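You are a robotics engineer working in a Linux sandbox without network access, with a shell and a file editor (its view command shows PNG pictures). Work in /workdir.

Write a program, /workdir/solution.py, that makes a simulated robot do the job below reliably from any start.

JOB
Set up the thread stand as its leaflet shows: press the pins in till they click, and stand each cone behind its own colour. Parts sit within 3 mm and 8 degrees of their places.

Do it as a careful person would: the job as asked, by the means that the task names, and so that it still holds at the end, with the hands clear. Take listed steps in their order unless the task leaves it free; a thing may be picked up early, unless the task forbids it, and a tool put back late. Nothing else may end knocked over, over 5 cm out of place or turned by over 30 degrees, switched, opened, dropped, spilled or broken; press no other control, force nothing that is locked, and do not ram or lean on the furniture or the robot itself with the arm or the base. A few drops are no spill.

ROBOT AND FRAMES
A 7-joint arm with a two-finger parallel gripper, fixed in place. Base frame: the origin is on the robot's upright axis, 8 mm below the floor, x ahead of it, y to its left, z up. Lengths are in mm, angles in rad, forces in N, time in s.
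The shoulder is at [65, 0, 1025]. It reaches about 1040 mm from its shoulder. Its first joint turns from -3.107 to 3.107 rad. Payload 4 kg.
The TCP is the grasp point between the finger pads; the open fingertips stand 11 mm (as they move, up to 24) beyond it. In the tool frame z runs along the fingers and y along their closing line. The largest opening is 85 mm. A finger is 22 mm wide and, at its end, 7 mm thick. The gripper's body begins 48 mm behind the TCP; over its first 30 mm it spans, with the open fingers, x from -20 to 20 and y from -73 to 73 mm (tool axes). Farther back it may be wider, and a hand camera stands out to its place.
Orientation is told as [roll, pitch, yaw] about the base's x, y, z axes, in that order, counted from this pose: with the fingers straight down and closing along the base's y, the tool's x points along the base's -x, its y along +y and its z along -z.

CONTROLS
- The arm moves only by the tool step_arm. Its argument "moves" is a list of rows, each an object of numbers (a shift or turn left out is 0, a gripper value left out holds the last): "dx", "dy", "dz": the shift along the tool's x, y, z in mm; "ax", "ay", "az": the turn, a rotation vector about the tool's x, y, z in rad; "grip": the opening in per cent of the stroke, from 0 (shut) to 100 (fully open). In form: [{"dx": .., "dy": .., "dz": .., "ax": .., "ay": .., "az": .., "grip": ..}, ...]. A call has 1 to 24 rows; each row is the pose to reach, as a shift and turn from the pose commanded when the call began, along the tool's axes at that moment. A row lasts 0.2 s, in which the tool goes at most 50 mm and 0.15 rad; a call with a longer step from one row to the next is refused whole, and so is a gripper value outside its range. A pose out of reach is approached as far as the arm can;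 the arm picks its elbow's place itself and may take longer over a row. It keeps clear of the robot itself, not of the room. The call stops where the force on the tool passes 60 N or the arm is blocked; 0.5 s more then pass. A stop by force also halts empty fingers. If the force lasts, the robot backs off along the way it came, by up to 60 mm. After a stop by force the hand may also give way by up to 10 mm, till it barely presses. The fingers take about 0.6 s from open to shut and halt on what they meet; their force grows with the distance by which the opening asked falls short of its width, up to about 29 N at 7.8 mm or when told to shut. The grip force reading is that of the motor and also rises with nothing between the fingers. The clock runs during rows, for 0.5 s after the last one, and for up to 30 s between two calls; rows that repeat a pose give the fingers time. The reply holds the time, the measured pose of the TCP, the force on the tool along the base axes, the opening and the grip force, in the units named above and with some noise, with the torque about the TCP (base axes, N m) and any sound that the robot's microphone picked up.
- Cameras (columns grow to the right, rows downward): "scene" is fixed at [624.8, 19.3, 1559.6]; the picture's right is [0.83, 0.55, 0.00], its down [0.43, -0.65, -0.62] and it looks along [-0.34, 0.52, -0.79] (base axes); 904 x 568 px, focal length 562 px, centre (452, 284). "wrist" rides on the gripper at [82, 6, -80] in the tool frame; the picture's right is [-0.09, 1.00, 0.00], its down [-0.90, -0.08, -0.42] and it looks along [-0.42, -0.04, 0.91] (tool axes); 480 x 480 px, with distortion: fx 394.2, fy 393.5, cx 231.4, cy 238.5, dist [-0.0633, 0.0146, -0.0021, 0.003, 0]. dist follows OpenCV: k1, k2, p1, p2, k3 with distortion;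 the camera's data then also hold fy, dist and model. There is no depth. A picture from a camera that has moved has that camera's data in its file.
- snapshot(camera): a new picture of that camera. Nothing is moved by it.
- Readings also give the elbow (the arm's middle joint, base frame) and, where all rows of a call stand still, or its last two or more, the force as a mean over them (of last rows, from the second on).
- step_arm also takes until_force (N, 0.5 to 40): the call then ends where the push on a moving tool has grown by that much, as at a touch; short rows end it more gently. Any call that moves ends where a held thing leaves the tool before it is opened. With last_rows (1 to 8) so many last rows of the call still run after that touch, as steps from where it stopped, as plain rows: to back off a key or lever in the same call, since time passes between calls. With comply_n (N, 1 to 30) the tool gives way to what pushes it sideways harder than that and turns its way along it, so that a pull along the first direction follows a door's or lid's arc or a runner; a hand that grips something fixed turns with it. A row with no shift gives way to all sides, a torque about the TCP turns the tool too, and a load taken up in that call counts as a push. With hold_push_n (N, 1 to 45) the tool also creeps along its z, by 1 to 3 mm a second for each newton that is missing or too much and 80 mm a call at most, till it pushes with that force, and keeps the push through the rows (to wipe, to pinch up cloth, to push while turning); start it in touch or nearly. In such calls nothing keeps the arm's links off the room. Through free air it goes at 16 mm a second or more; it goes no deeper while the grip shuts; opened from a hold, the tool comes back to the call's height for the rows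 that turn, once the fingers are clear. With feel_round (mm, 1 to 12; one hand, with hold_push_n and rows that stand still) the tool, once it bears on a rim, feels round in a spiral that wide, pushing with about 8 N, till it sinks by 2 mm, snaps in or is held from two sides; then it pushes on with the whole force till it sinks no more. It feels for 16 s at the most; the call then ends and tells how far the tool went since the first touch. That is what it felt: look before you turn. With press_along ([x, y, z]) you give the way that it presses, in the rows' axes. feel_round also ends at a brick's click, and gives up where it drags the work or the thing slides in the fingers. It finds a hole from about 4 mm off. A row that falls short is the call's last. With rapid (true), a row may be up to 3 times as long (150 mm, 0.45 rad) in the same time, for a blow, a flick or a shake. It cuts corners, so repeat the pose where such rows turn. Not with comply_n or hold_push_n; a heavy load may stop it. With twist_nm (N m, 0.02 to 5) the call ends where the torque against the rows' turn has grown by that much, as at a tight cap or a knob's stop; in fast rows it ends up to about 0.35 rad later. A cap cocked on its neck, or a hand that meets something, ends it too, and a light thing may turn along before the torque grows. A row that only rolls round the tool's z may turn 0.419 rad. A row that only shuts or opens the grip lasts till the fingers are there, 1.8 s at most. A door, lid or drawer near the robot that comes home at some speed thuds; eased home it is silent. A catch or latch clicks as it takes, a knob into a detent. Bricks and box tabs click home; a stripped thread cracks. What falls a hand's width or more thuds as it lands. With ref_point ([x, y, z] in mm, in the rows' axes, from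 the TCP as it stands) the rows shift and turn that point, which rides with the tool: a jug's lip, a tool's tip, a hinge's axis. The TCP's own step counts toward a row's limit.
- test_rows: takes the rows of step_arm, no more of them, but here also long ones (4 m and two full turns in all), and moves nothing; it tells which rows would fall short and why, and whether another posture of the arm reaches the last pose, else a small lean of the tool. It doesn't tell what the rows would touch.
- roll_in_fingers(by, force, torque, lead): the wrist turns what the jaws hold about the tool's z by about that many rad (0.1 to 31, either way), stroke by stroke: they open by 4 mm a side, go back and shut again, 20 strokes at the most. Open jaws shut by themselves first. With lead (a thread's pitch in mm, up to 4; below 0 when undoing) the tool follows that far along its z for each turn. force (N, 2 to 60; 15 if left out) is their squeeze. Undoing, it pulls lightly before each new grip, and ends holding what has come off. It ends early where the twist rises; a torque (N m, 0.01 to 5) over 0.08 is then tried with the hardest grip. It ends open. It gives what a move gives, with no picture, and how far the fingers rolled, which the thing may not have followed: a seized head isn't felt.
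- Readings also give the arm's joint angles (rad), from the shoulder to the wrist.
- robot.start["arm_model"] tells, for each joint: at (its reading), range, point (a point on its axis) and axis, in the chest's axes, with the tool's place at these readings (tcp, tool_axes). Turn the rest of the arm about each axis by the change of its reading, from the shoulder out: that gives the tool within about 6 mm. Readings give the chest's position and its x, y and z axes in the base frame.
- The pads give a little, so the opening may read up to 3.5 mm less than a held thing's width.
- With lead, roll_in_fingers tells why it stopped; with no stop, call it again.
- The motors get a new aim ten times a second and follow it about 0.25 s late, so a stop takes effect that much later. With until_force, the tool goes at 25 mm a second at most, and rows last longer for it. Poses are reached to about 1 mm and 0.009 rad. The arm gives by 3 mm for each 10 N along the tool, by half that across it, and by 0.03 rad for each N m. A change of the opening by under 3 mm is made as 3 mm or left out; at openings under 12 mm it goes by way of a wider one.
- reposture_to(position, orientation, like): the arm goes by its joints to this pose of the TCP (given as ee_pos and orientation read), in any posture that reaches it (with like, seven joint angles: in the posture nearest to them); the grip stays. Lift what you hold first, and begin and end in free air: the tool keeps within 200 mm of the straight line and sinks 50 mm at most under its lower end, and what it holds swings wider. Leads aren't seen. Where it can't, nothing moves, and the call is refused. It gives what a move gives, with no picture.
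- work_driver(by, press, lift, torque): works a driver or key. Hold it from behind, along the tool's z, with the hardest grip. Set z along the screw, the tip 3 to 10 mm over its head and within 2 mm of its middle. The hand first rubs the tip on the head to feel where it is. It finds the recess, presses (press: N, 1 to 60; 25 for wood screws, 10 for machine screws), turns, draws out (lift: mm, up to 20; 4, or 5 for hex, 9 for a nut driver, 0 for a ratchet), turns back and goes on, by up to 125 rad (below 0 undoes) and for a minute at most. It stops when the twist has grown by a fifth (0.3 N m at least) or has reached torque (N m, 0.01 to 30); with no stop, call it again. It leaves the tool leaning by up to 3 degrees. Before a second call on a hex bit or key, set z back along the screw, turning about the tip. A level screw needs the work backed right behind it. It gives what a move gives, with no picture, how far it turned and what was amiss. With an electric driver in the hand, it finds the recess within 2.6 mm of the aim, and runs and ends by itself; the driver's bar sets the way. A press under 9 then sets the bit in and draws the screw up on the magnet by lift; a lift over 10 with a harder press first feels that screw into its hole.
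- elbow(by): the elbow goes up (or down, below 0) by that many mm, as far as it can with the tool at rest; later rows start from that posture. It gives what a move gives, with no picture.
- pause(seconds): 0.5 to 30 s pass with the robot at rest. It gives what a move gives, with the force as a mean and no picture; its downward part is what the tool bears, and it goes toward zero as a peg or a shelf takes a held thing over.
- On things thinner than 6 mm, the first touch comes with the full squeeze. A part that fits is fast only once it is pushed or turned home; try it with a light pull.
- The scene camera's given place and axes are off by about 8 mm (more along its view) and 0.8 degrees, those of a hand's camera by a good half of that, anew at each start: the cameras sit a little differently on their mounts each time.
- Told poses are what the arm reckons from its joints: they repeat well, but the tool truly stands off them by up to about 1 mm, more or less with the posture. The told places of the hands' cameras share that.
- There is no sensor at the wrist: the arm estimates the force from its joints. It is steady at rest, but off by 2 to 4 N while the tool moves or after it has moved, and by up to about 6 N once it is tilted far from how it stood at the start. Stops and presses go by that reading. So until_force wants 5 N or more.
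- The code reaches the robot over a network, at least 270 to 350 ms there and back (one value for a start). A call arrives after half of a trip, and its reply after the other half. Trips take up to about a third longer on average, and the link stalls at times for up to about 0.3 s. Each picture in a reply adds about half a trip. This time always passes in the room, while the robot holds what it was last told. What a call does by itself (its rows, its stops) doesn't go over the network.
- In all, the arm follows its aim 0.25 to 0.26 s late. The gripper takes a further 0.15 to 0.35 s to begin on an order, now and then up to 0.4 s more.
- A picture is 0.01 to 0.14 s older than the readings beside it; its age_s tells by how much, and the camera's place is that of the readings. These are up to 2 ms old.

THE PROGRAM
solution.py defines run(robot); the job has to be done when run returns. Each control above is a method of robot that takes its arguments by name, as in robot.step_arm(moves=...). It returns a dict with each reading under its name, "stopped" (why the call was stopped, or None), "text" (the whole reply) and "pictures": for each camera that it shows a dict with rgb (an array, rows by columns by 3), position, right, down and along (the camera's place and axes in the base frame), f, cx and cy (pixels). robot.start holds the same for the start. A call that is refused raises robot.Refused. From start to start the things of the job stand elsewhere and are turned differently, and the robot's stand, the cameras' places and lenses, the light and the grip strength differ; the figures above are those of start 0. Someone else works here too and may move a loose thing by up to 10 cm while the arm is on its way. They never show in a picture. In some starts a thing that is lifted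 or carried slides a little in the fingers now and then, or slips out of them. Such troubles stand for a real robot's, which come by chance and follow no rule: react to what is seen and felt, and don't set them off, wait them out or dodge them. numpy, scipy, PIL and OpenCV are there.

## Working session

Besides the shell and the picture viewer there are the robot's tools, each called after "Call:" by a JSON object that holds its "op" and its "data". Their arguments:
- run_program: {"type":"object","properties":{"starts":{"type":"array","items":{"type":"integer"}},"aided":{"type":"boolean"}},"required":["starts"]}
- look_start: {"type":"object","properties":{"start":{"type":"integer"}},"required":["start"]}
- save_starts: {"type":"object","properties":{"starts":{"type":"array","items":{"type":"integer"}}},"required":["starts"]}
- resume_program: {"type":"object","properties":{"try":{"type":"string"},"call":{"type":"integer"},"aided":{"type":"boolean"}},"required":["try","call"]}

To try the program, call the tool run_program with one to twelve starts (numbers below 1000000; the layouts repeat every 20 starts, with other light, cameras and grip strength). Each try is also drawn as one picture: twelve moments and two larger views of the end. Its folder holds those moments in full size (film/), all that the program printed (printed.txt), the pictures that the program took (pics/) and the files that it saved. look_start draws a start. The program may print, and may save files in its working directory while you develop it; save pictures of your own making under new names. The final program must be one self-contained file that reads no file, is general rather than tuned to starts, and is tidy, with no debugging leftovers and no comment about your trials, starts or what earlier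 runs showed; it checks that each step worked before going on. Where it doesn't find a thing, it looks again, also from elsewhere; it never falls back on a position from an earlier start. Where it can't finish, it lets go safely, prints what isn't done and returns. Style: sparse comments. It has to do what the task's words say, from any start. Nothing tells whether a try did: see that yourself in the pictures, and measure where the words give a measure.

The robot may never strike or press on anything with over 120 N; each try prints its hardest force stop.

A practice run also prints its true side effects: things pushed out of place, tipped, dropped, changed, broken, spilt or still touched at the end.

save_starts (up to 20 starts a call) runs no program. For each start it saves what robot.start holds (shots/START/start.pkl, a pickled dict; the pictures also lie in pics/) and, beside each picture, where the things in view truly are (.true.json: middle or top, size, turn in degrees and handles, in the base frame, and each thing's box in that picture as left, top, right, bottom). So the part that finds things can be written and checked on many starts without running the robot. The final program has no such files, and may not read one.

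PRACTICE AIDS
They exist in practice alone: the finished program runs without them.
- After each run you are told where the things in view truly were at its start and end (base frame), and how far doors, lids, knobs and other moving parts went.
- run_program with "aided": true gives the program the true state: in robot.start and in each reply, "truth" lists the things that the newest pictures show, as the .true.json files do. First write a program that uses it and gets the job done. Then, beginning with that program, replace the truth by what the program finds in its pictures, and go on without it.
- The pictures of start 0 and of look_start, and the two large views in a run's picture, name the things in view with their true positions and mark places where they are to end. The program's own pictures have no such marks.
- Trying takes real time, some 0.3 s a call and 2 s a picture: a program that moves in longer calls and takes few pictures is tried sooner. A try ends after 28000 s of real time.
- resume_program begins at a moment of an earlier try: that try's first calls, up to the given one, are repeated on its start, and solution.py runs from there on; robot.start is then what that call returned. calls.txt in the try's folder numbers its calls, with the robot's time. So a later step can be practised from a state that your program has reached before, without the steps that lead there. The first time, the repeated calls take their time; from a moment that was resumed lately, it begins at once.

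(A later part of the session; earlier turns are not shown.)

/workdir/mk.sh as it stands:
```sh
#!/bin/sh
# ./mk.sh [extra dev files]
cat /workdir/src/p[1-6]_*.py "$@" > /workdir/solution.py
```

```bash
cd /workdir && cat src/p6_job.py
```

```text
WHOLE_AREA = (-500, 540, -210, 220)
LEANS = np.radians([0, 15, -15, 30, -30, 42, -42, 55, -55])
HOPS = [r * turn(Z * 2 * np.pi * k / n) @ X for r, n in ((0, 1), (1.2, 6), (2.3, 10)) for k in range(n)]
PAD, APPROACH, HOVER = 14, 60, 45
FAINT = 0.22


def turns(part):
    """The part's axes, in each of the ways that it can be turned about its own z."""
    ways = KIT[part.kind].ways
    return [part.R @ turn(Z * 2 * np.pi * k / ways) for k in range(ways)]


def between_pads(held):
    """The part (tool frame) as the closing fingers square and centre it."""
    pivot = held.at(Z * KIT[held.kind].hold)
    across = max((Q[:, 1] for Q in turns(held)), key=lambda axis: axis[1])
    return held.nudged(np.r_[-pivot * Y, swing(across, Y)], pivot)


class Job:
    def __init__(self, robot):
        self.robot = robot
        self.bench = Bench()
        self.arm = Arm(robot, self.bench)

    def sight_plate(self):
        """Looks where the scene camera points, then farther and farther from there."""
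        scene = View(self.robot.start["pictures"]["scene"])
        aim = scene.onto(scene.centre, TABLE + 100)[0] - 100 * Z
        fan = [[*(self.arm.shoulder[:2] + r * np.array([np.cos(a), np.sin(a)])), TABLE]
               for r in (450, 650) for a in np.arange(-2.4, 2.5, 0.4)]
        for target in [aim] + sorted(np.array(fan), key=lambda p: norm(p - aim)):
            try:
                view = self.arm.look(target, 430, heading(target - self.arm.shoulder) - np.pi / 2)
            except Trouble:
                continue
            plate = find_plate(view)
            if plate:
                return view, plate
        raise Trouble("the stand's base was not found")

    def measure_plate(self):
        """Sees the plate from several sides, which also tells how the camera sits on the hand."""
        arm, bench = self.arm, self.bench
        arm.unwind()
        sightings = [self.sight_plate()]
        rough = sightings[0][1]
        bench.unexplored = rough.p[2] + 150
        middle, yaw = rough.at([0, -25, 18]), heading(rough.R[:, 0])
        for distance, spin, pitch, roll in ((300, 0, 0.3, 0.3), (290, 0, 0, -0.2), (290, -1.57, 0.6, 0),
                                            (290, -1.57, 0, 0), (300, -3.14, 0.1, 0), (330, -3.14, 0.4, 0.2),
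                                            (330, -2.3, 0.3, 0), (330, -0.8, 0.3, 0)):
            view = arm.look(middle, distance, yaw + spin, pitch, roll)
            plate = find_plate(view)
            if plate:
                sightings.append((view, plate))
            if len(sightings) >= 6:
                arm.fix, bench.plate, misfit = calibrate(sightings)
                if misfit < 0.5:
                    bench.rack = Part("rack", bench.plate.scale, bench.plate.p, bench.plate.R)
                    return [view for view, _ in sightings]
        raise Trouble("the stand's base could not be measured")

    def overview(self, spin=-np.pi / 2):
        board = self.bench.rack
        return [self.arm.look(board.at([x, y, 0]), 400, heading(board.R[:, 0]) + spin)
                for x, y in ((-300, 0), (-140, 30), (20, 0), (170, 40), (300, -40), (410, 40))]

    def survey(self):
        arm, bench = self.arm, self.bench
        close_views = self.measure_plate()
        self.first_views = views = self.overview()
        arm.fix, bench.plate, _ = calibrate([(view, bench.plate) for view in close_views + views])
        bench.rack = Part("rack", bench.plate.scale, bench.plate.p, bench.plate.R)
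        bench.felt = felt_colour(views, bench)
        bench.backdrop = backdrop(views, bench)
        self.dots = np.median([view.colours(bench.plate.at(DOTS)) for view in close_views], 0) / bench.felt
        pins = [settle(Part("pin", bench.rack.scale, p, bench.rack.R), views, bench) for p in bench.rack.at(RACK)]
        bench.parts = [pin for pin in pins if pin.score > 0.3]
        for kind in ("cone", "holder", "bar", "mast", "pin"):
            locate(kind, views, bench, WHOLE_AREA)
        if any(map(bench.missing, KIT)):
            self.seek()
        bench.unexplored = 0

    def seek(self, near=None):
        """Looks for the parts that are missing: round the given place first, then all over."""
        arm, bench = self.arm, self.bench
        yaw = heading(bench.rack.R[:, 0]) - np.pi / 2
        arm.grip(85)
        views = []
        for sweep in range(near is None, 3):
            if sweep == 0:
                x, y, _ = bench.rack.local(near)
                views += [arm.look(bench.rack.at([x + dx, y + dy, 0]), 380, yaw)
                          for dx, dy in ((-80, -40), (0, 60), (80, -40))]
                area = (x - 170, x + 170, y - 170, y + 170)
            else:
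                views += self.overview(-np.pi / 2 if sweep == 1 else -0.3)
                area = WHOLE_AREA
            for kind in KIT:
                locate(kind, views, bench, area, self.first_views)
            if not any(map(bench.missing, KIT)):
                return

    def seat(self, kind, spot):
        plate = self.bench.plate
        return Part(kind, plate.scale, plate.at(spot), plate.R)

    def effort(self, pose, opening, part, rise):
        """How awkward it is to come straight down to this pose from that far above."""
        strain = max(self.arm.strain(pose), self.arm.strain(raised(pose, rise)))
        if strain > 0.95:
            return np.inf
        gap = self.bench.gaps([pose], KIT[part.kind].width, ignore=[part])[0]
        if gap > TIGHT:
            column = [raised(pose, h) for h in (0, 12, 25, 40, 60, 85, 115, 150, 190)]
            gap = min(gap, *self.bench.gaps(column, opening, ignore=[part]))
        return strain ** 2 + 5 * max(0, 1 - gap / 16) ** 3 if gap > TIGHT + 0.5 else np.inf

    def best_put(self, held, seat, opening, start, part):
        """The cost and the tool's pose for setting what is held on its seat."""
        def cost(pose):
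            detour = norm(self.arm.lean_and_yaw(pose) - self.arm.lean_and_yaw(start))
            return self.effort(pose, opening, part, KIT[seat.kind].travel + HOVER) + 0.06 * detour

        poses = [(seat.p - R @ held.p, R) for Q in turns(seat) for R in [Q @ held.R.T]]
        return min(((cost(pose), pose) for pose in poses), key=lambda choice: choice[0])

    def best_grasp(self, part, seat):
        """The opening and the tool's pose for a hold that also suits the seat."""
        arm, spec = self.arm, KIT[part.kind]
        pads = hand_model(spec.width)[3][:16]
        best, least = None, np.inf
        for lean, play in itertools.product(LEANS, (15, 8)):
            opening = spec.width * part.scale + play
            base = 1.5 * lean ** 2 + 0.5 * (play < 10)
            if base > least:
                continue
            choices = []
            for Q in turns(part):
                R = Q @ turn(Y * lean) @ DOWN
                p = part.at(Z * spec.hold) - PAD * R[:, 2]
                tips = p + pads @ R.T
                lift = max(0, 2.5 - (tips[:, 2] - self.bench.floor(tips, 3)).min())
                pose = p + Z * lift, R
                held = part.seen_from(*pose)
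                if hand_distance(held.skin, opening) > 2 and lift < 6:
                    detour = norm(arm.lean_and_yaw(pose) - arm.lean_and_yaw(arm.pose))
                    choices.append((base + self.effort(pose, opening, part, APPROACH) + 0.06 * detour, pose, held))
            cost, pose, held = min(choices, key=lambda choice: choice[0], default=(np.inf, None, None))
            if cost < least:
                cost += self.best_put(held, seat, opening, pose, part)[0]
            if cost < least:
                best, least = (opening, pose), cost
        if best is None:
            raise Trouble(f"the hand cannot get at the {part.kind}")
        return best

    def pick(self, part, seat):
        arm, bench, spec = self.arm, self.bench, KIT[part.kind]
        opening, grasp = self.best_grasp(part, seat)
        arm.travel(raised(grasp, APPROACH), opening)
        view, others = arm.snap(), bench.others(part)
        seen = search(part, [view], [4, 4, 0, 0, 0, 0], others=others)
        lean = 0.004 if part.tilt < 0.1 else 0.05
        seen = fit(seen, [view], [3, 3, 0.5, lean, lean, 0.03], others=others, prior=part)
        if seen.score < FAINT:
            bench.parts.remove(part)
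            raise Trouble(f"the {part.kind} is not where it was")
        Q = seen.R @ part.R.T
        grasp = seen.p + Q @ (grasp[0] - part.p), Q @ grasp[1]
        part.adopt(seen)
        arm.go(raised(grasp, APPROACH - 8))
        if arm.touch(grasp, 8) > 4:
            bench.parts.remove(part)
            raise Trouble(f"the fingers met something on their way to the {part.kind}")
        arm.grip(0)
        bench.parts.remove(part)
        if abs(arm.opening - spec.width * part.scale) > 4:
            raise Trouble(f"the fingers missed the {part.kind}")
        arm.held = part.seen_from(*arm.measured)
        arm.held = between_pads(arm.held)
        arm.follow(arm.between(arm.pose, raised(arm.pose, 45), 12))

    def check_hold(self, view):
        """Measures how the part lies in the fingers; tells how far its foot had moved."""
        held, (p, R) = self.arm.held, view.tool
        part = held.carried(p, R)
        pivot = part.at(Z * KIT[part.kind].hold)
        best = fit(part, [view], [0.8, 0.4, 1, 0.005, 0.01, 0.005], pivot, R)
        slid = search(part, [view], [6, 0, 12, 0, 0.35, 0], pivot, R, count=2500)
        slid = fit(slid, [view], [3, 0.4, 3, 0.005, 0.06, 0.005], pivot, R)
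        if slid.score > best.score + 0.06:
            best = slid
        self.arm.held = best.seen_from(p, R)
        return norm(best.p - part.p)

    def check_plate(self, view, others):
        plate = self.bench.plate
        seen = fit(search(plate, [view], [2, 2, 0, 0, 0, 0], others=others), [view], [2, 2, 0, 0, 0, 0.002],
                   others=others, prior=plate)
        if seen.score > FAINT:
            plate.adopt(seen)

    def put(self, spot, support):
        """Brings the held part over its seat, measures both, and slides it home."""
        arm, bench = self.arm, self.bench
        kind, spec = arm.held.kind, KIT[arm.held.kind]
        opening = arm.opening + 13
        for _ in range(3):
            cost, pose = self.best_put(arm.held, self.seat(kind, spot), opening, arm.pose, arm.held)
            if cost == np.inf:
                raise Trouble(f"the {kind} cannot be brought to its seat as it is held")
            hover = raised(pose, spec.travel + HOVER)
            if kind in ("mast", "bar"):
                aside = [(hover[0] + d * hover[1][:, 1], hover[1]) for d in (22, -22)]
                hover = min(aside, key=arm.strain)
            arm.travel(hover)
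            view, planned = arm.snap(), arm.held
            if self.check_hold(view) < 4:
                break
        load = arm.held.carried(*view.tool)
        self.check_plate(view, bench.parts + [load])
        seat = self.seat(kind, spot)
        mouth = seat.at(Z * spec.travel)
        if support and kind != "cone":
            others = bench.others(support) + [load]
            seen = search(support, [view], [0, 0, 0, 0.02, 0.02, 0], support.p, others=others)
            seen = fit(seen, [view], [0.5, 0.5, 0.15, 0.02, 0.02, 0.01], support.p, others=others, prior=support)
            if seen.score > FAINT:
                support.adopt(seen)
            mouth = support.top
        R = pose[1] @ turn(swing(arm.held.R[:, 2], planned.R[:, 2]))
        entry, home = ((foot - R @ arm.held.p, R) for foot in (mouth, seat.p))
        arm.go(raised(entry, 20))
        if kind == "pin":
            self.press_in(entry, home)
        else:
            self.slide_on(entry, home)
        seat.colour, arm.held = arm.held.colour, None
        arm.grip(opening)
        arm.follow(arm.between(arm.pose, raised(arm.pose, APPROACH + 15), 20))
        return seat

    def press_in(self, entry, home):
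        arm = self.arm
        arm.clicked = False
        arm.go(raised(entry, 4))
        arm.step([arm.pose], hold_push_n=30, feel_round=4, press_along=(-arm.pose[1][2]).tolist())
        if not arm.clicked and arm.pose[0][2] > entry[0][2] - 5:
            raise Trouble("the pin did not find its hole")

    def slide_on(self, entry, home):
        """Tries the mouth at the aim, then round it, lifting off between tries."""
        arm = self.arm
        for offset in HOPS:
            above = entry[0] + offset + 4 * Z, entry[1]
            arm.follow([raised(arm.pose, max(0, above[0][2] - arm.pose[0][2]))] + arm.between(arm.pose, above)[-1:] * 2)
            if arm.touch(raised(above, -12), 6) < 3:
                break
        else:
            raise Trouble(f"the {arm.held.kind} did not go onto its seat")
        for force in (8, 16, 28):
            if arm.touch((home[0] + offset / 2 - 4 * Z, home[1]), force) < 6.5:
                return
            if arm.held.kind == "cone":
                return

    def confirm(self, seat):
        """Looks at the part where it was let go, and enters it there."""
        bench, view = self.bench, self.arm.snap()
        others = bench.others()
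        part = search(seat, [view], [1, 1, 5, 0.03, 0.03, 0], seat.p, others=others)
        part = fit(part, [view], [0.5, 0.5, 2, 0.02, 0.02, 0.03], seat.p, others=others, prior=seat)
        part.seated = True
        part.p = seat.p
        bench.parts.append(part)
        return part

    def install(self, kind, spot, support=None, dot=None):
        arm, bench = self.arm, self.bench
        for _ in range(4):
            try:
                if not arm.held:
                    self.pick(self.choose(kind, dot), self.seat(kind, spot))
                return self.confirm(self.put(spot, support))
            except Trouble as trouble:
                print(f"Trying again: {trouble}.")
                self.recover()
        raise Trouble(f"a {kind} could not be put in place")

    def choose(self, kind, dot):
        """The loose part to take next: the cone of that dot, else the one with the most room."""
        bench = self.bench
        if dot is not None:
            loose = [cone for cone, k in self.cones_by_dot() if k == dot and not cone.seated]
        else:
            loose = [part for part in bench.parts if part.kind == kind and not part.seated]
        if not loose:
            raise Trouble(f"no {kind} was found")
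        return max(loose, key=lambda part: -sum(1 / (1 + norm(part.p - o.p)) ** 2 for o in bench.parts if o is not part))

    def cones_by_dot(self):
        cones = [part for part in self.bench.parts if part.kind == "cone"]
        unlike = np.reshape([np.angle(hue(cone.colour) / hue(self.dots)) ** 2 for cone in cones], (-1, 4))
        return [(cones[i], k) for i, k in zip(*linear_sum_assignment(unlike))]

    def recover(self):
        arm = self.arm
        near = arm.pose[0]
        if arm.held and arm.opening < 4:
            arm.held = None
        if not arm.held:
            arm.grip(arm.opening + 10)
        arm.follow([arm.within_reach(raised(arm.pose, h)) for h in range(10, 70, 15)])
        if not arm.held and any(map(self.bench.missing, KIT)):
            self.seek(near)

    def assemble(self):
        self.survey()
        pins = [self.install("pin", hole - Z * HOLE_DEPTH) for hole in HOLES]
        for hole, pin in zip(HOLES, pins):
            self.install("holder", hole, pin)
        for _, k in sorted(self.cones_by_dot(), key=lambda pair: norm(pair[0].p - self.arm.shoulder)):
            self.install("cone", HOLES[k], pins[k], k)
        mast = self.install("mast", SOCKET - Z * KIT["mast"].travel)
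        self.install("bar", SOCKET + Z * (170 - KIT["mast"].travel), mast)
        self.arm.look(self.bench.plate.at(Z * 60), 400)


def run(robot):
    Job(robot).assemble()
```

Call:
{"op": "run_program", "data": {"starts": [2,9,12], "aided": true}}

```text
start 2: the program crashed; ended at 3 s after 1 calls; force stops 0; side effects: none; picture: runs/013_start2/film.png
truly, at the start (base frame, mm): cone holder middle [584.0, 214.0, 761.0], turned -6.0 degrees; pink thread cone middle [152.0, 842.0, 807.0], turned -175.0 degrees; cone holder middle [490.0, 534.0, 761.0], turned -162.0 degrees; teal thread cone middle [112.0, 688.0, 807.0], turned 150.0 degrees; cone holder middle [398.0, 196.0, 769.0], turned 33.0 degrees; orange thread cone middle [232.0, 770.0, 807.0], turned -5.0 degrees; cone holder middle [522.0, 330.0, 769.0], turned -79.0 degrees; purple thread cone middle [73.0, 780.0, 807.0], turned 43.0 degrees; square mast middle [587.0, 324.0, 844.0], turned 124.0 degrees; guide bar middle [396.0, 269.0, 767.0], turned -53.0 degrees; cone pin middle [468.0, 456.0, 793.0], turned -88.0 degrees; cone pin middle [497.0, 419.0, 793.0], turned -150.0 degrees; cone pin middle [526.0, 383.0, 793.0], turned -127.0 degrees; cone pin middle [554.0, 347.0, 793.0], turned 93.0 degrees; thread stand base middle [287.0, 546.0, 776.0], turned -52.0 degrees; thread stand project board middle [287.0, 546.0, 765.0], turned -52.0 degrees
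truly, at the end (base frame, mm): cone holder middle [584.0, 214.0, 761.0], turned -6.0 degrees; pink thread cone middle [152.0, 842.0, 807.0], turned -175.0 degrees; cone holder middle [490.0, 534.0, 761.0], turned -162.0 degrees; teal thread cone middle [112.0, 688.0, 807.0], turned 150.0 degrees; cone holder middle [398.0, 196.0, 769.0], turned 33.0 degrees; orange thread cone middle [232.0, 770.0, 807.0], turned -5.0 degrees; cone holder middle [522.0, 330.0, 769.0], turned -79.0 degrees; purple thread cone middle [73.0, 780.0, 807.0], turned 43.0 degrees; square mast middle [587.0, 324.0, 844.0], turned 124.0 degrees; guide bar middle [396.0, 269.0, 767.0], turned -53.0 degrees; cone pin middle [468.0, 456.0, 793.0], turned -88.0 degrees; cone pin middle [497.0, 419.0, 793.0], turned -150.0 degrees; cone pin middle [526.0, 383.0, 793.0], turned -127.0 degrees; cone pin middle [554.0, 347.0, 793.0], turned 93.0 degrees; thread stand base middle [287.0, 546.0, 776.0], turned -52.0 degrees; thread stand project board middle [287.0, 546.0, 765.0], turned -52.0 degrees
Traceback (most recent call last):
  File "solution.py", line 1210, in run
    Job(robot).assemble()
    ~~~~~~~~~~~~~~~~~~~^^
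  File "solution.py", line 1198, in assemble
    self.survey()
    ~~~~~~~~~~~^^
  File "solution.py", line 948, in survey
    close_views = self.measure_plate()
  File "solution.py", line 923, in measure_plate
    sightings = [self.sight_plate()]
                 ~~~~~~~~~~~~~~~~^^
  File "solution.py", line 911, in sight_plate
    view = self.arm.look(target, 430, heading(target - self.arm.shoulder) - np.pi / 2)
  File "solution.py", line 872, in look
    self.travel(pose)
    ~~~~~~~~~~~^^^^^^
  File "solution.py", line 853, in travel
    self.follow(path, opening)
    ~~~~~~~~~~~^^^^^^^^^^^^^^^
  File "solution.py", line 822, in follow
    stopped = self.step(poses[k:k + 22], opening)
  File "solution.py", line 1242, in step
    LOG("  ", "<".join(names), len(poses), o or "", f"t{r['time_s']} p{r['ee_pos']} o{r['orientation']} e{self.measured[0] - self.pose[0]} F{r['contact_force']} w{r['opening']}", "j", np.array(r["joint angles"]), (r["stopped"] or "")[:90],
    ~~~^^^^^^^^^^^^^^^^^^^^^^^^^^^^^^^^^^^^^^^^^^^^^^^^^^^^^^^^^^^^^^^^^^^^^^^^^^^^^^^^^^^^^^^^^^^^^^^^^^^^^^^^^^^^^^^^^^^^^^^^^^^^^^^^^^^^^^^^^^^^^^^^^^^^^^^^^^^^^^^^^^^^^^^^^^^^^^^^^^^^^^^^^^^^^^^^^^^^^^^^^^^^^^^^^^^^^^^^^^^^^^^^^^^^^^^^
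  File "solution.py", line 1233, in LOG
    print(*a, file=_log, flush=True)
    ~~~~~^^^^^^^^^^^^^^^^^^^^^^^^^^^
TypeError: print() got an unexpected keyword argument 'file'

start 9: the program crashed; ended at 3 s after 1 calls; force stops 0; side effects: none; picture: runs/013_start9/film.png
truly, at the start (base frame, mm): cone holder middle [288.0, 485.0, 768.0], turned -19.0 degrees; pink thread cone middle [237.0, 814.0, 806.0], turned -133.0 degrees; cone holder middle [442.0, 270.0, 768.0], turned -157.0 degrees; teal thread cone middle [220.0, 628.0, 806.0], turned 37.0 degrees; cone holder middle [573.0, 289.0, 768.0], turned -99.0 degrees; orange thread cone middle [298.0, 710.0, 806.0], turned 154.0 degrees; cone holder middle [701.0, 245.0, 768.0], turned 148.0 degrees; purple thread cone middle [157.0, 741.0, 806.0], turned 15.0 degrees; square mast middle [715.0, 291.0, 842.0], turned 131.0 degrees; guide bar middle [514.0, 263.0, 766.0], turned 116.0 degrees; cone pin middle [586.0, 438.0, 792.0], turned -83.0 degrees; cone pin middle [616.0, 404.0, 792.0], turned -19.0 degrees; cone pin middle [646.0, 369.0, 792.0], turned 75.0 degrees; cone pin middle [676.0, 335.0, 792.0], turned -175.0 degrees; thread stand base middle [402.0, 519.0, 775.0], turned -49.0 degrees; thread stand project board middle [402.0, 519.0, 764.0], turned -49.0 degrees
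truly, at the end (base frame, mm): cone holder middle [288.0, 485.0, 768.0], turned -19.0 degrees; pink thread cone middle [237.0, 814.0, 806.0], turned -133.0 degrees; cone holder middle [442.0, 270.0, 768.0], turned -157.0 degrees; teal thread cone middle [220.0, 628.0, 806.0], turned 37.0 degrees; cone holder middle [573.0, 289.0, 768.0], turned -99.0 degrees; orange thread cone middle [298.0, 710.0, 806.0], turned 154.0 degrees; cone holder middle [701.0, 245.0, 768.0], turned 148.0 degrees; purple thread cone middle [157.0, 741.0, 806.0], turned 15.0 degrees; square mast middle [715.0, 291.0, 842.0], turned 131.0 degrees; guide bar middle [514.0, 263.0, 766.0], turned 116.0 degrees; cone pin middle [586.0, 438.0, 792.0], turned -83.0 degrees; cone pin middle [616.0, 404.0, 792.0], turned -19.0 degrees; cone pin middle [646.0, 369.0, 792.0], turned 75.0 degrees; cone pin middle [676.0, 335.0, 792.0], turned -175.0 degrees; thread stand base middle [402.0, 519.0, 775.0], turned -49.0 degrees; thread stand project board middle [402.0, 519.0, 764.0], turned -49.0 degrees
Traceback (most recent call last):
  File "solution.py", line 1210, in run
    Job(robot).assemble()
    ~~~~~~~~~~~~~~~~~~~^^
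  File "solution.py", line 1198, in assemble
    self.survey()
    ~~~~~~~~~~~^^
  File "solution.py", line 948, in survey
    close_views = self.measure_plate()
  File "solution.py", line 923, in measure_plate
    sightings = [self.sight_plate()]
                 ~~~~~~~~~~~~~~~~^^
  File "solution.py", line 911, in sight_plate
    view = self.arm.look(target, 430, heading(target - self.arm.shoulder) - np.pi / 2)
  File "solution.py", line 872, in look
    self.travel(pose)
    ~~~~~~~~~~~^^^^^^
  File "solution.py", line 853, in travel
    self.follow(path, opening)
    ~~~~~~~~~~~^^^^^^^^^^^^^^^
  File "solution.py", line 822, in follow
    stopped = self.step(poses[k:k + 22], opening)
  File "solution.py", line 1242, in step
    LOG("  ", "<".join(names), len(poses), o or "", f"t{r['time_s']} p{r['ee_pos']} o{r['orientation']} e{self.measured[0] - self.pose[0]} F{r['contact_force']} w{r['opening']}", "j", np.array(r["joint angles"]), (r["stopped"] or "")[:90],
    ~~~^^^^^^^^^^^^^^^^^^^^^^^^^^^^^^^^^^^^^^^^^^^^^^^^^^^^^^^^^^^^^^^^^^^^^^^^^^^^^^^^^^^^^^^^^^^^^^^^^^^^^^^^^^^^^^^^^^^^^^^^^^^^^^^^^^^^^^^^^^^^^^^^^^^^^^^^^^^^^^^^^^^^^^^^^^^^^^^^^^^^^^^^^^^^^^^^^^^^^^^^^^^^^^^^^^^^^^^^^^^^^^^^^^^^^^^^
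  File "solution.py", line 1233, in LOG
    print(*a, file=_log, flush=True)
    ~~~~~^^^^^^^^^^^^^^^^^^^^^^^^^^^
TypeError: print() got an unexpected keyword argument 'file'

start 12: the program crashed; ended at 3 s after 1 calls; force stops 0; side effects: none; picture: runs/013_start12/film.png
truly, at the start (base frame, mm): cone holder middle [293.0, 337.0, 765.0], turned -34.0 degrees; pink thread cone middle [130.0, 731.0, 803.0], turned -119.0 degrees; cone holder middle [388.0, 535.0, 765.0], turned -160.0 degrees; teal thread cone middle [158.0, 584.0, 803.0], turned -179.0 degrees; cone holder middle [675.0, 219.0, 758.0], turned -35.0 degrees; orange thread cone middle [220.0, 632.0, 803.0], turned 22.0 degrees; cone holder middle [511.0, 216.0, 765.0], turned -162.0 degrees; purple thread cone middle [60.0, 645.0, 803.0], turned -162.0 degrees; square mast middle [635.0, 257.0, 839.0], turned 137.0 degrees; guide bar middle [426.0, 165.0, 764.0], turned -64.0 degrees; cone pin middle [496.0, 393.0, 789.0], turned 109.0 degrees; cone pin middle [529.0, 361.0, 789.0], turned -11.0 degrees; cone pin middle [561.0, 329.0, 789.0], turned -91.0 degrees; cone pin middle [594.0, 297.0, 789.0], turned -178.0 degrees; thread stand base middle [308.0, 457.0, 773.0], turned -44.0 degrees; thread stand project board middle [308.0, 457.0, 761.0], turned -44.0 degrees
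truly, at the end (base frame, mm): cone holder middle [293.0, 337.0, 765.0], turned -34.0 degrees; pink thread cone middle [130.0, 731.0, 803.0], turned -119.0 degrees; cone holder middle [388.0, 535.0, 765.0], turned -160.0 degrees; teal thread cone middle [158.0, 584.0, 803.0], turned -179.0 degrees; cone holder middle [675.0, 219.0, 758.0], turned -35.0 degrees; orange thread cone middle [220.0, 632.0, 803.0], turned 22.0 degrees; cone holder middle [511.0, 216.0, 765.0], turned -162.0 degrees; purple thread cone middle [60.0, 645.0, 803.0], turned -162.0 degrees; square mast middle [635.0, 257.0, 839.0], turned 137.0 degrees; guide bar middle [426.0, 165.0, 764.0], turned -64.0 degrees; cone pin middle [496.0, 393.0, 789.0], turned 109.0 degrees; cone pin middle [529.0, 361.0, 789.0], turned -11.0 degrees; cone pin middle [561.0, 329.0, 789.0], turned -91.0 degrees; cone pin middle [594.0, 297.0, 789.0], turned -178.0 degrees; thread stand base middle [308.0, 457.0, 773.0], turned -44.0 degrees; thread stand project board middle [308.0, 457.0, 761.0], turned -44.0 degrees
Traceback (most recent call last):
  File "solution.py", line 1210, in run
    Job(robot).assemble()
    ~~~~~~~~~~~~~~~~~~~^^
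  File "solution.py", line 1198, in assemble
    self.survey()
    ~~~~~~~~~~~^^
  File "solution.py", line 948, in survey
    close_views = self.measure_plate()
  File "solution.py", line 923, in measure_plate
    sightings = [self.sight_plate()]
                 ~~~~~~~~~~~~~~~~^^
  File "solution.py", line 911, in sight_plate
    view = self.arm.look(target, 430, heading(target - self.arm.shoulder) - np.pi / 2)
  File "solution.py", line 872, in look
    self.travel(pose)
    ~~~~~~~~~~~^^^^^^
  File "solution.py", line 853, in travel
    self.follow(path, opening)
    ~~~~~~~~~~~^^^^^^^^^^^^^^^
  File "solution.py", line 822, in follow
    stopped = self.step(poses[k:k + 22], opening)
  File "solution.py", line 1242, in step
    LOG("  ", "<".join(names), len(poses), o or "", f"t{r['time_s']} p{r['ee_pos']} o{r['orientation']} e{self.measured[0] - self.pose[0]} F{r['contact_force']} w{r['opening']}", "j", np.array(r["joint angles"]), (r["stopped"] or "")[:90],
    ~~~^^^^^^^^^^^^^^^^^^^^^^^^^^^^^^^^^^^^^^^^^^^^^^^^^^^^^^^^^^^^^^^^^^^^^^^^^^^^^^^^^^^^^^^^^^^^^^^^^^^^^^^^^^^^^^^^^^^^^^^^^^^^^^^^^^^^^^^^^^^^^^^^^^^^^^^^^^^^^^^^^^^^^^^^^^^^^^^^^^^^^^^^^^^^^^^^^^^^^^^^^^^^^^^^^^^^^^^^^^^^^^^^^^^^^^^^
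  File "solution.py", line 1233, in LOG
    print(*a, file=_log, flush=True)
    ~~~~~^^^^^^^^^^^^^^^^^^^^^^^^^^^
TypeError: print() got an unexpected keyword argument 'file'
```

```bash
cd /workdir && sed -i 's/^    print(\*a, file=_log, flush=True)/    _log.write(" ".join(map(str, a)) + "\\n"); _log.flush()/' dev/log.py && grep -n "_log" dev/log.py && ./mk.sh dev/log.py dev/log2.py && python -c "import runpy;runpy.run_path('solution.py')" && rm -f log.txt
```

```text
21:_log = open("log.txt", "w")
23:    _log.write(" ".join(map(str, a)) + "\n"); _log.flush()
```

Call:
{"op": "run_program", "data": {"starts": [2,9,12], "aided": true}}

```text
start 2: the program ran to its end; ended at 507 s after 236 calls; force stops 0; side effects: none; picture: runs/014_start2/film.png
truly, at the start (base frame, mm): cone holder middle [584.0, 214.0, 761.0], turned -6.0 degrees; pink thread cone middle [152.0, 842.0, 807.0], turned -175.0 degrees; cone holder middle [490.0, 534.0, 761.0], turned -162.0 degrees; teal thread cone middle [112.0, 688.0, 807.0], turned 150.0 degrees; cone holder middle [398.0, 196.0, 769.0], turned 33.0 degrees; orange thread cone middle [232.0, 770.0, 807.0], turned -5.0 degrees; cone holder middle [522.0, 330.0, 769.0], turned -79.0 degrees; purple thread cone middle [73.0, 780.0, 807.0], turned 43.0 degrees; square mast middle [587.0, 324.0, 844.0], turned 124.0 degrees; guide bar middle [396.0, 269.0, 767.0], turned -53.0 degrees; cone pin middle [468.0, 456.0, 793.0], turned -88.0 degrees; cone pin middle [497.0, 419.0, 793.0], turned -150.0 degrees; cone pin middle [526.0, 383.0, 793.0], turned -127.0 degrees; cone pin middle [554.0, 347.0, 793.0], turned 93.0 degrees; thread stand base middle [287.0, 546.0, 776.0], turned -52.0 degrees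; thread stand project board middle [287.0, 546.0, 765.0], turned -52.0 degrees
truly, at the end (base frame, mm): cone holder middle [259.0, 565.0, 786.0], turned -51.0 degrees; pink thread cone middle [220.0, 614.0, 825.0], turned 95.0 degrees; teal thread cone middle [259.0, 565.0, 825.0], turned 150.0 degrees; orange thread cone middle [298.0, 515.0, 825.0], turned 25.0 degrees; purple thread cone middle [338.0, 465.0, 825.0], turned 88.0 degrees; square mast middle [318.0, 570.0, 861.0], turned 128.0 degrees; guide bar middle [318.0, 570.0, 949.0], turned -52.0 degrees; cone pin middle [219.0, 614.0, 799.0], turned -88.0 degrees; cone pin middle [258.0, 564.0, 799.0], turned -150.0 degrees; cone pin middle [298.0, 515.0, 799.0], turned -97.0 degrees; thread stand base middle [287.0, 547.0, 776.0], turned -52.0 degrees; thread stand project board middle [287.0, 546.0, 765.0], turned -52.0 degrees; thread stand leaflet middle [557.0, 735.0, 879.0], turned -52.0 degrees

start 9: the program crashed; ended at 600 s after 285 calls; force stops 0; side effects: none; picture: runs/014_start9/film.png
truly, at the start (base frame, mm): cone holder middle [288.0, 485.0, 768.0], turned -19.0 degrees; pink thread cone middle [237.0, 814.0, 806.0], turned -133.0 degrees; cone holder middle [442.0, 270.0, 768.0], turned -157.0 degrees; teal thread cone middle [220.0, 628.0, 806.0], turned 37.0 degrees; cone holder middle [573.0, 289.0, 768.0], turned -99.0 degrees; orange thread cone middle [298.0, 710.0, 806.0], turned 154.0 degrees; cone holder middle [701.0, 245.0, 768.0], turned 148.0 degrees; purple thread cone middle [157.0, 741.0, 806.0], turned 15.0 degrees; square mast middle [715.0, 291.0, 842.0], turned 131.0 degrees; guide bar middle [514.0, 263.0, 766.0], turned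 116.0 degrees; cone pin middle [586.0, 438.0, 792.0], turned -83.0 degrees; cone pin middle [616.0, 404.0, 792.0], turned -19.0 degrees; cone pin middle [646.0, 369.0, 792.0], turned 75.0 degrees; cone pin middle [676.0, 335.0, 792.0], turned -175.0 degrees; thread stand base middle [402.0, 519.0, 775.0], turned -49.0 degrees; thread stand project board middle [402.0, 519.0, 764.0], turned -49.0 degrees
truly, at the end (base frame, mm): pink thread cone middle [332.0, 583.0, 823.0], turned 137.0 degrees; teal thread cone middle [373.0, 536.0, 823.0], turned 37.0 degrees; orange thread cone middle [414.0, 489.0, 823.0], turned -161.0 degrees; purple thread cone middle [455.0, 440.0, 823.0], turned 15.0 degrees; square mast middle [430.0, 544.0, 859.0], turned 131.0 degrees; guide bar middle [608.0, 290.0, 766.0], turned 117.0 degrees
Trying again: the holder did not go onto its seat.
Trying again: the fingers missed the bar.
Trying again: the hand cannot get at the bar.
Trying again: the hand cannot get at the bar.
Trying again: the hand cannot get at the bar.
Traceback (most recent call last):
  File "solution.py", line 1210, in run
    Job(robot).assemble()
    ~~~~~~~~~~~~~~~~~~~^^
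  File "solution.py", line 1205, in assemble
    self.install("bar", SOCKET + Z * (170 - KIT["mast"].travel), mast)
    ~~~~~~~~~~~~^^^^^^^^^^^^^^^^^^^^^^^^^^^^^^^^^^^^^^^^^^^^^^^^^^^^^^
  File "solution.py", line 1275, in install
    return _install(self, kind, *a, **k)
  File "solution.py", line 1168, in install
    raise Trouble(f"a {kind} could not be put in place")
<run_path>.Trouble: a bar could not be put in place

start 12: the program ran to its end; ended at 576 s after 282 calls; force stops 0; side effects: none; picture: runs/014_start12/film.png
truly, at the start (base frame, mm): cone holder middle [293.0, 337.0, 765.0], turned -34.0 degrees; pink thread cone middle [130.0, 731.0, 803.0], turned -119.0 degrees; cone holder middle [388.0, 535.0, 765.0], turned -160.0 degrees; teal thread cone middle [158.0, 584.0, 803.0], turned -179.0 degrees; cone holder middle [675.0, 219.0, 758.0], turned -35.0 degrees; orange thread cone middle [220.0, 632.0, 803.0], turned 22.0 degrees; cone holder middle [511.0, 216.0, 765.0], turned -162.0 degrees; purple thread cone middle [60.0, 645.0, 803.0], turned -162.0 degrees; square mast middle [635.0, 257.0, 839.0], turned 137.0 degrees; guide bar middle [426.0, 165.0, 764.0], turned -64.0 degrees; cone pin middle [496.0, 393.0, 789.0], turned 109.0 degrees; cone pin middle [529.0, 361.0, 789.0], turned -11.0 degrees; cone pin middle [561.0, 329.0, 789.0], turned -91.0 degrees; cone pin middle [594.0, 297.0, 789.0], turned -178.0 degrees; thread stand base middle [308.0, 457.0, 773.0], turned -44.0 degrees; thread stand project board middle [308.0, 457.0, 761.0], turned -44.0 degrees
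truly, at the end (base frame, mm): pink thread cone middle [233.0, 515.0, 820.0], turned -91.0 degrees; teal thread cone middle [279.0, 472.0, 820.0], turned -179.0 degrees; orange thread cone middle [323.0, 428.0, 820.0], turned 52.0 degrees; cone holder middle [278.0, 471.0, 782.0], turned 150.0 degrees; purple thread cone middle [367.0, 384.0, 820.0], turned -163.0 degrees; square mast middle [335.0, 485.0, 856.0], turned 136.0 degrees; guide bar middle [335.0, 485.0, 942.0], turned -44.0 degrees; cone pin middle [233.0, 515.0, 795.0], turned 109.0 degrees; cone pin middle [278.0, 471.0, 795.0], turned -13.0 degrees; cone pin middle [323.0, 427.0, 795.0], turned -90.0 degrees; thread stand base middle [309.0, 457.0, 773.0], turned -44.0 degrees; thread stand project board middle [308.0, 457.0, 761.0], turned -44.0 degrees; thread stand leaflet middle [434.0, 735.0, 876.0], turned -34.0 degrees
Trying again: the fingers missed the holder.
```

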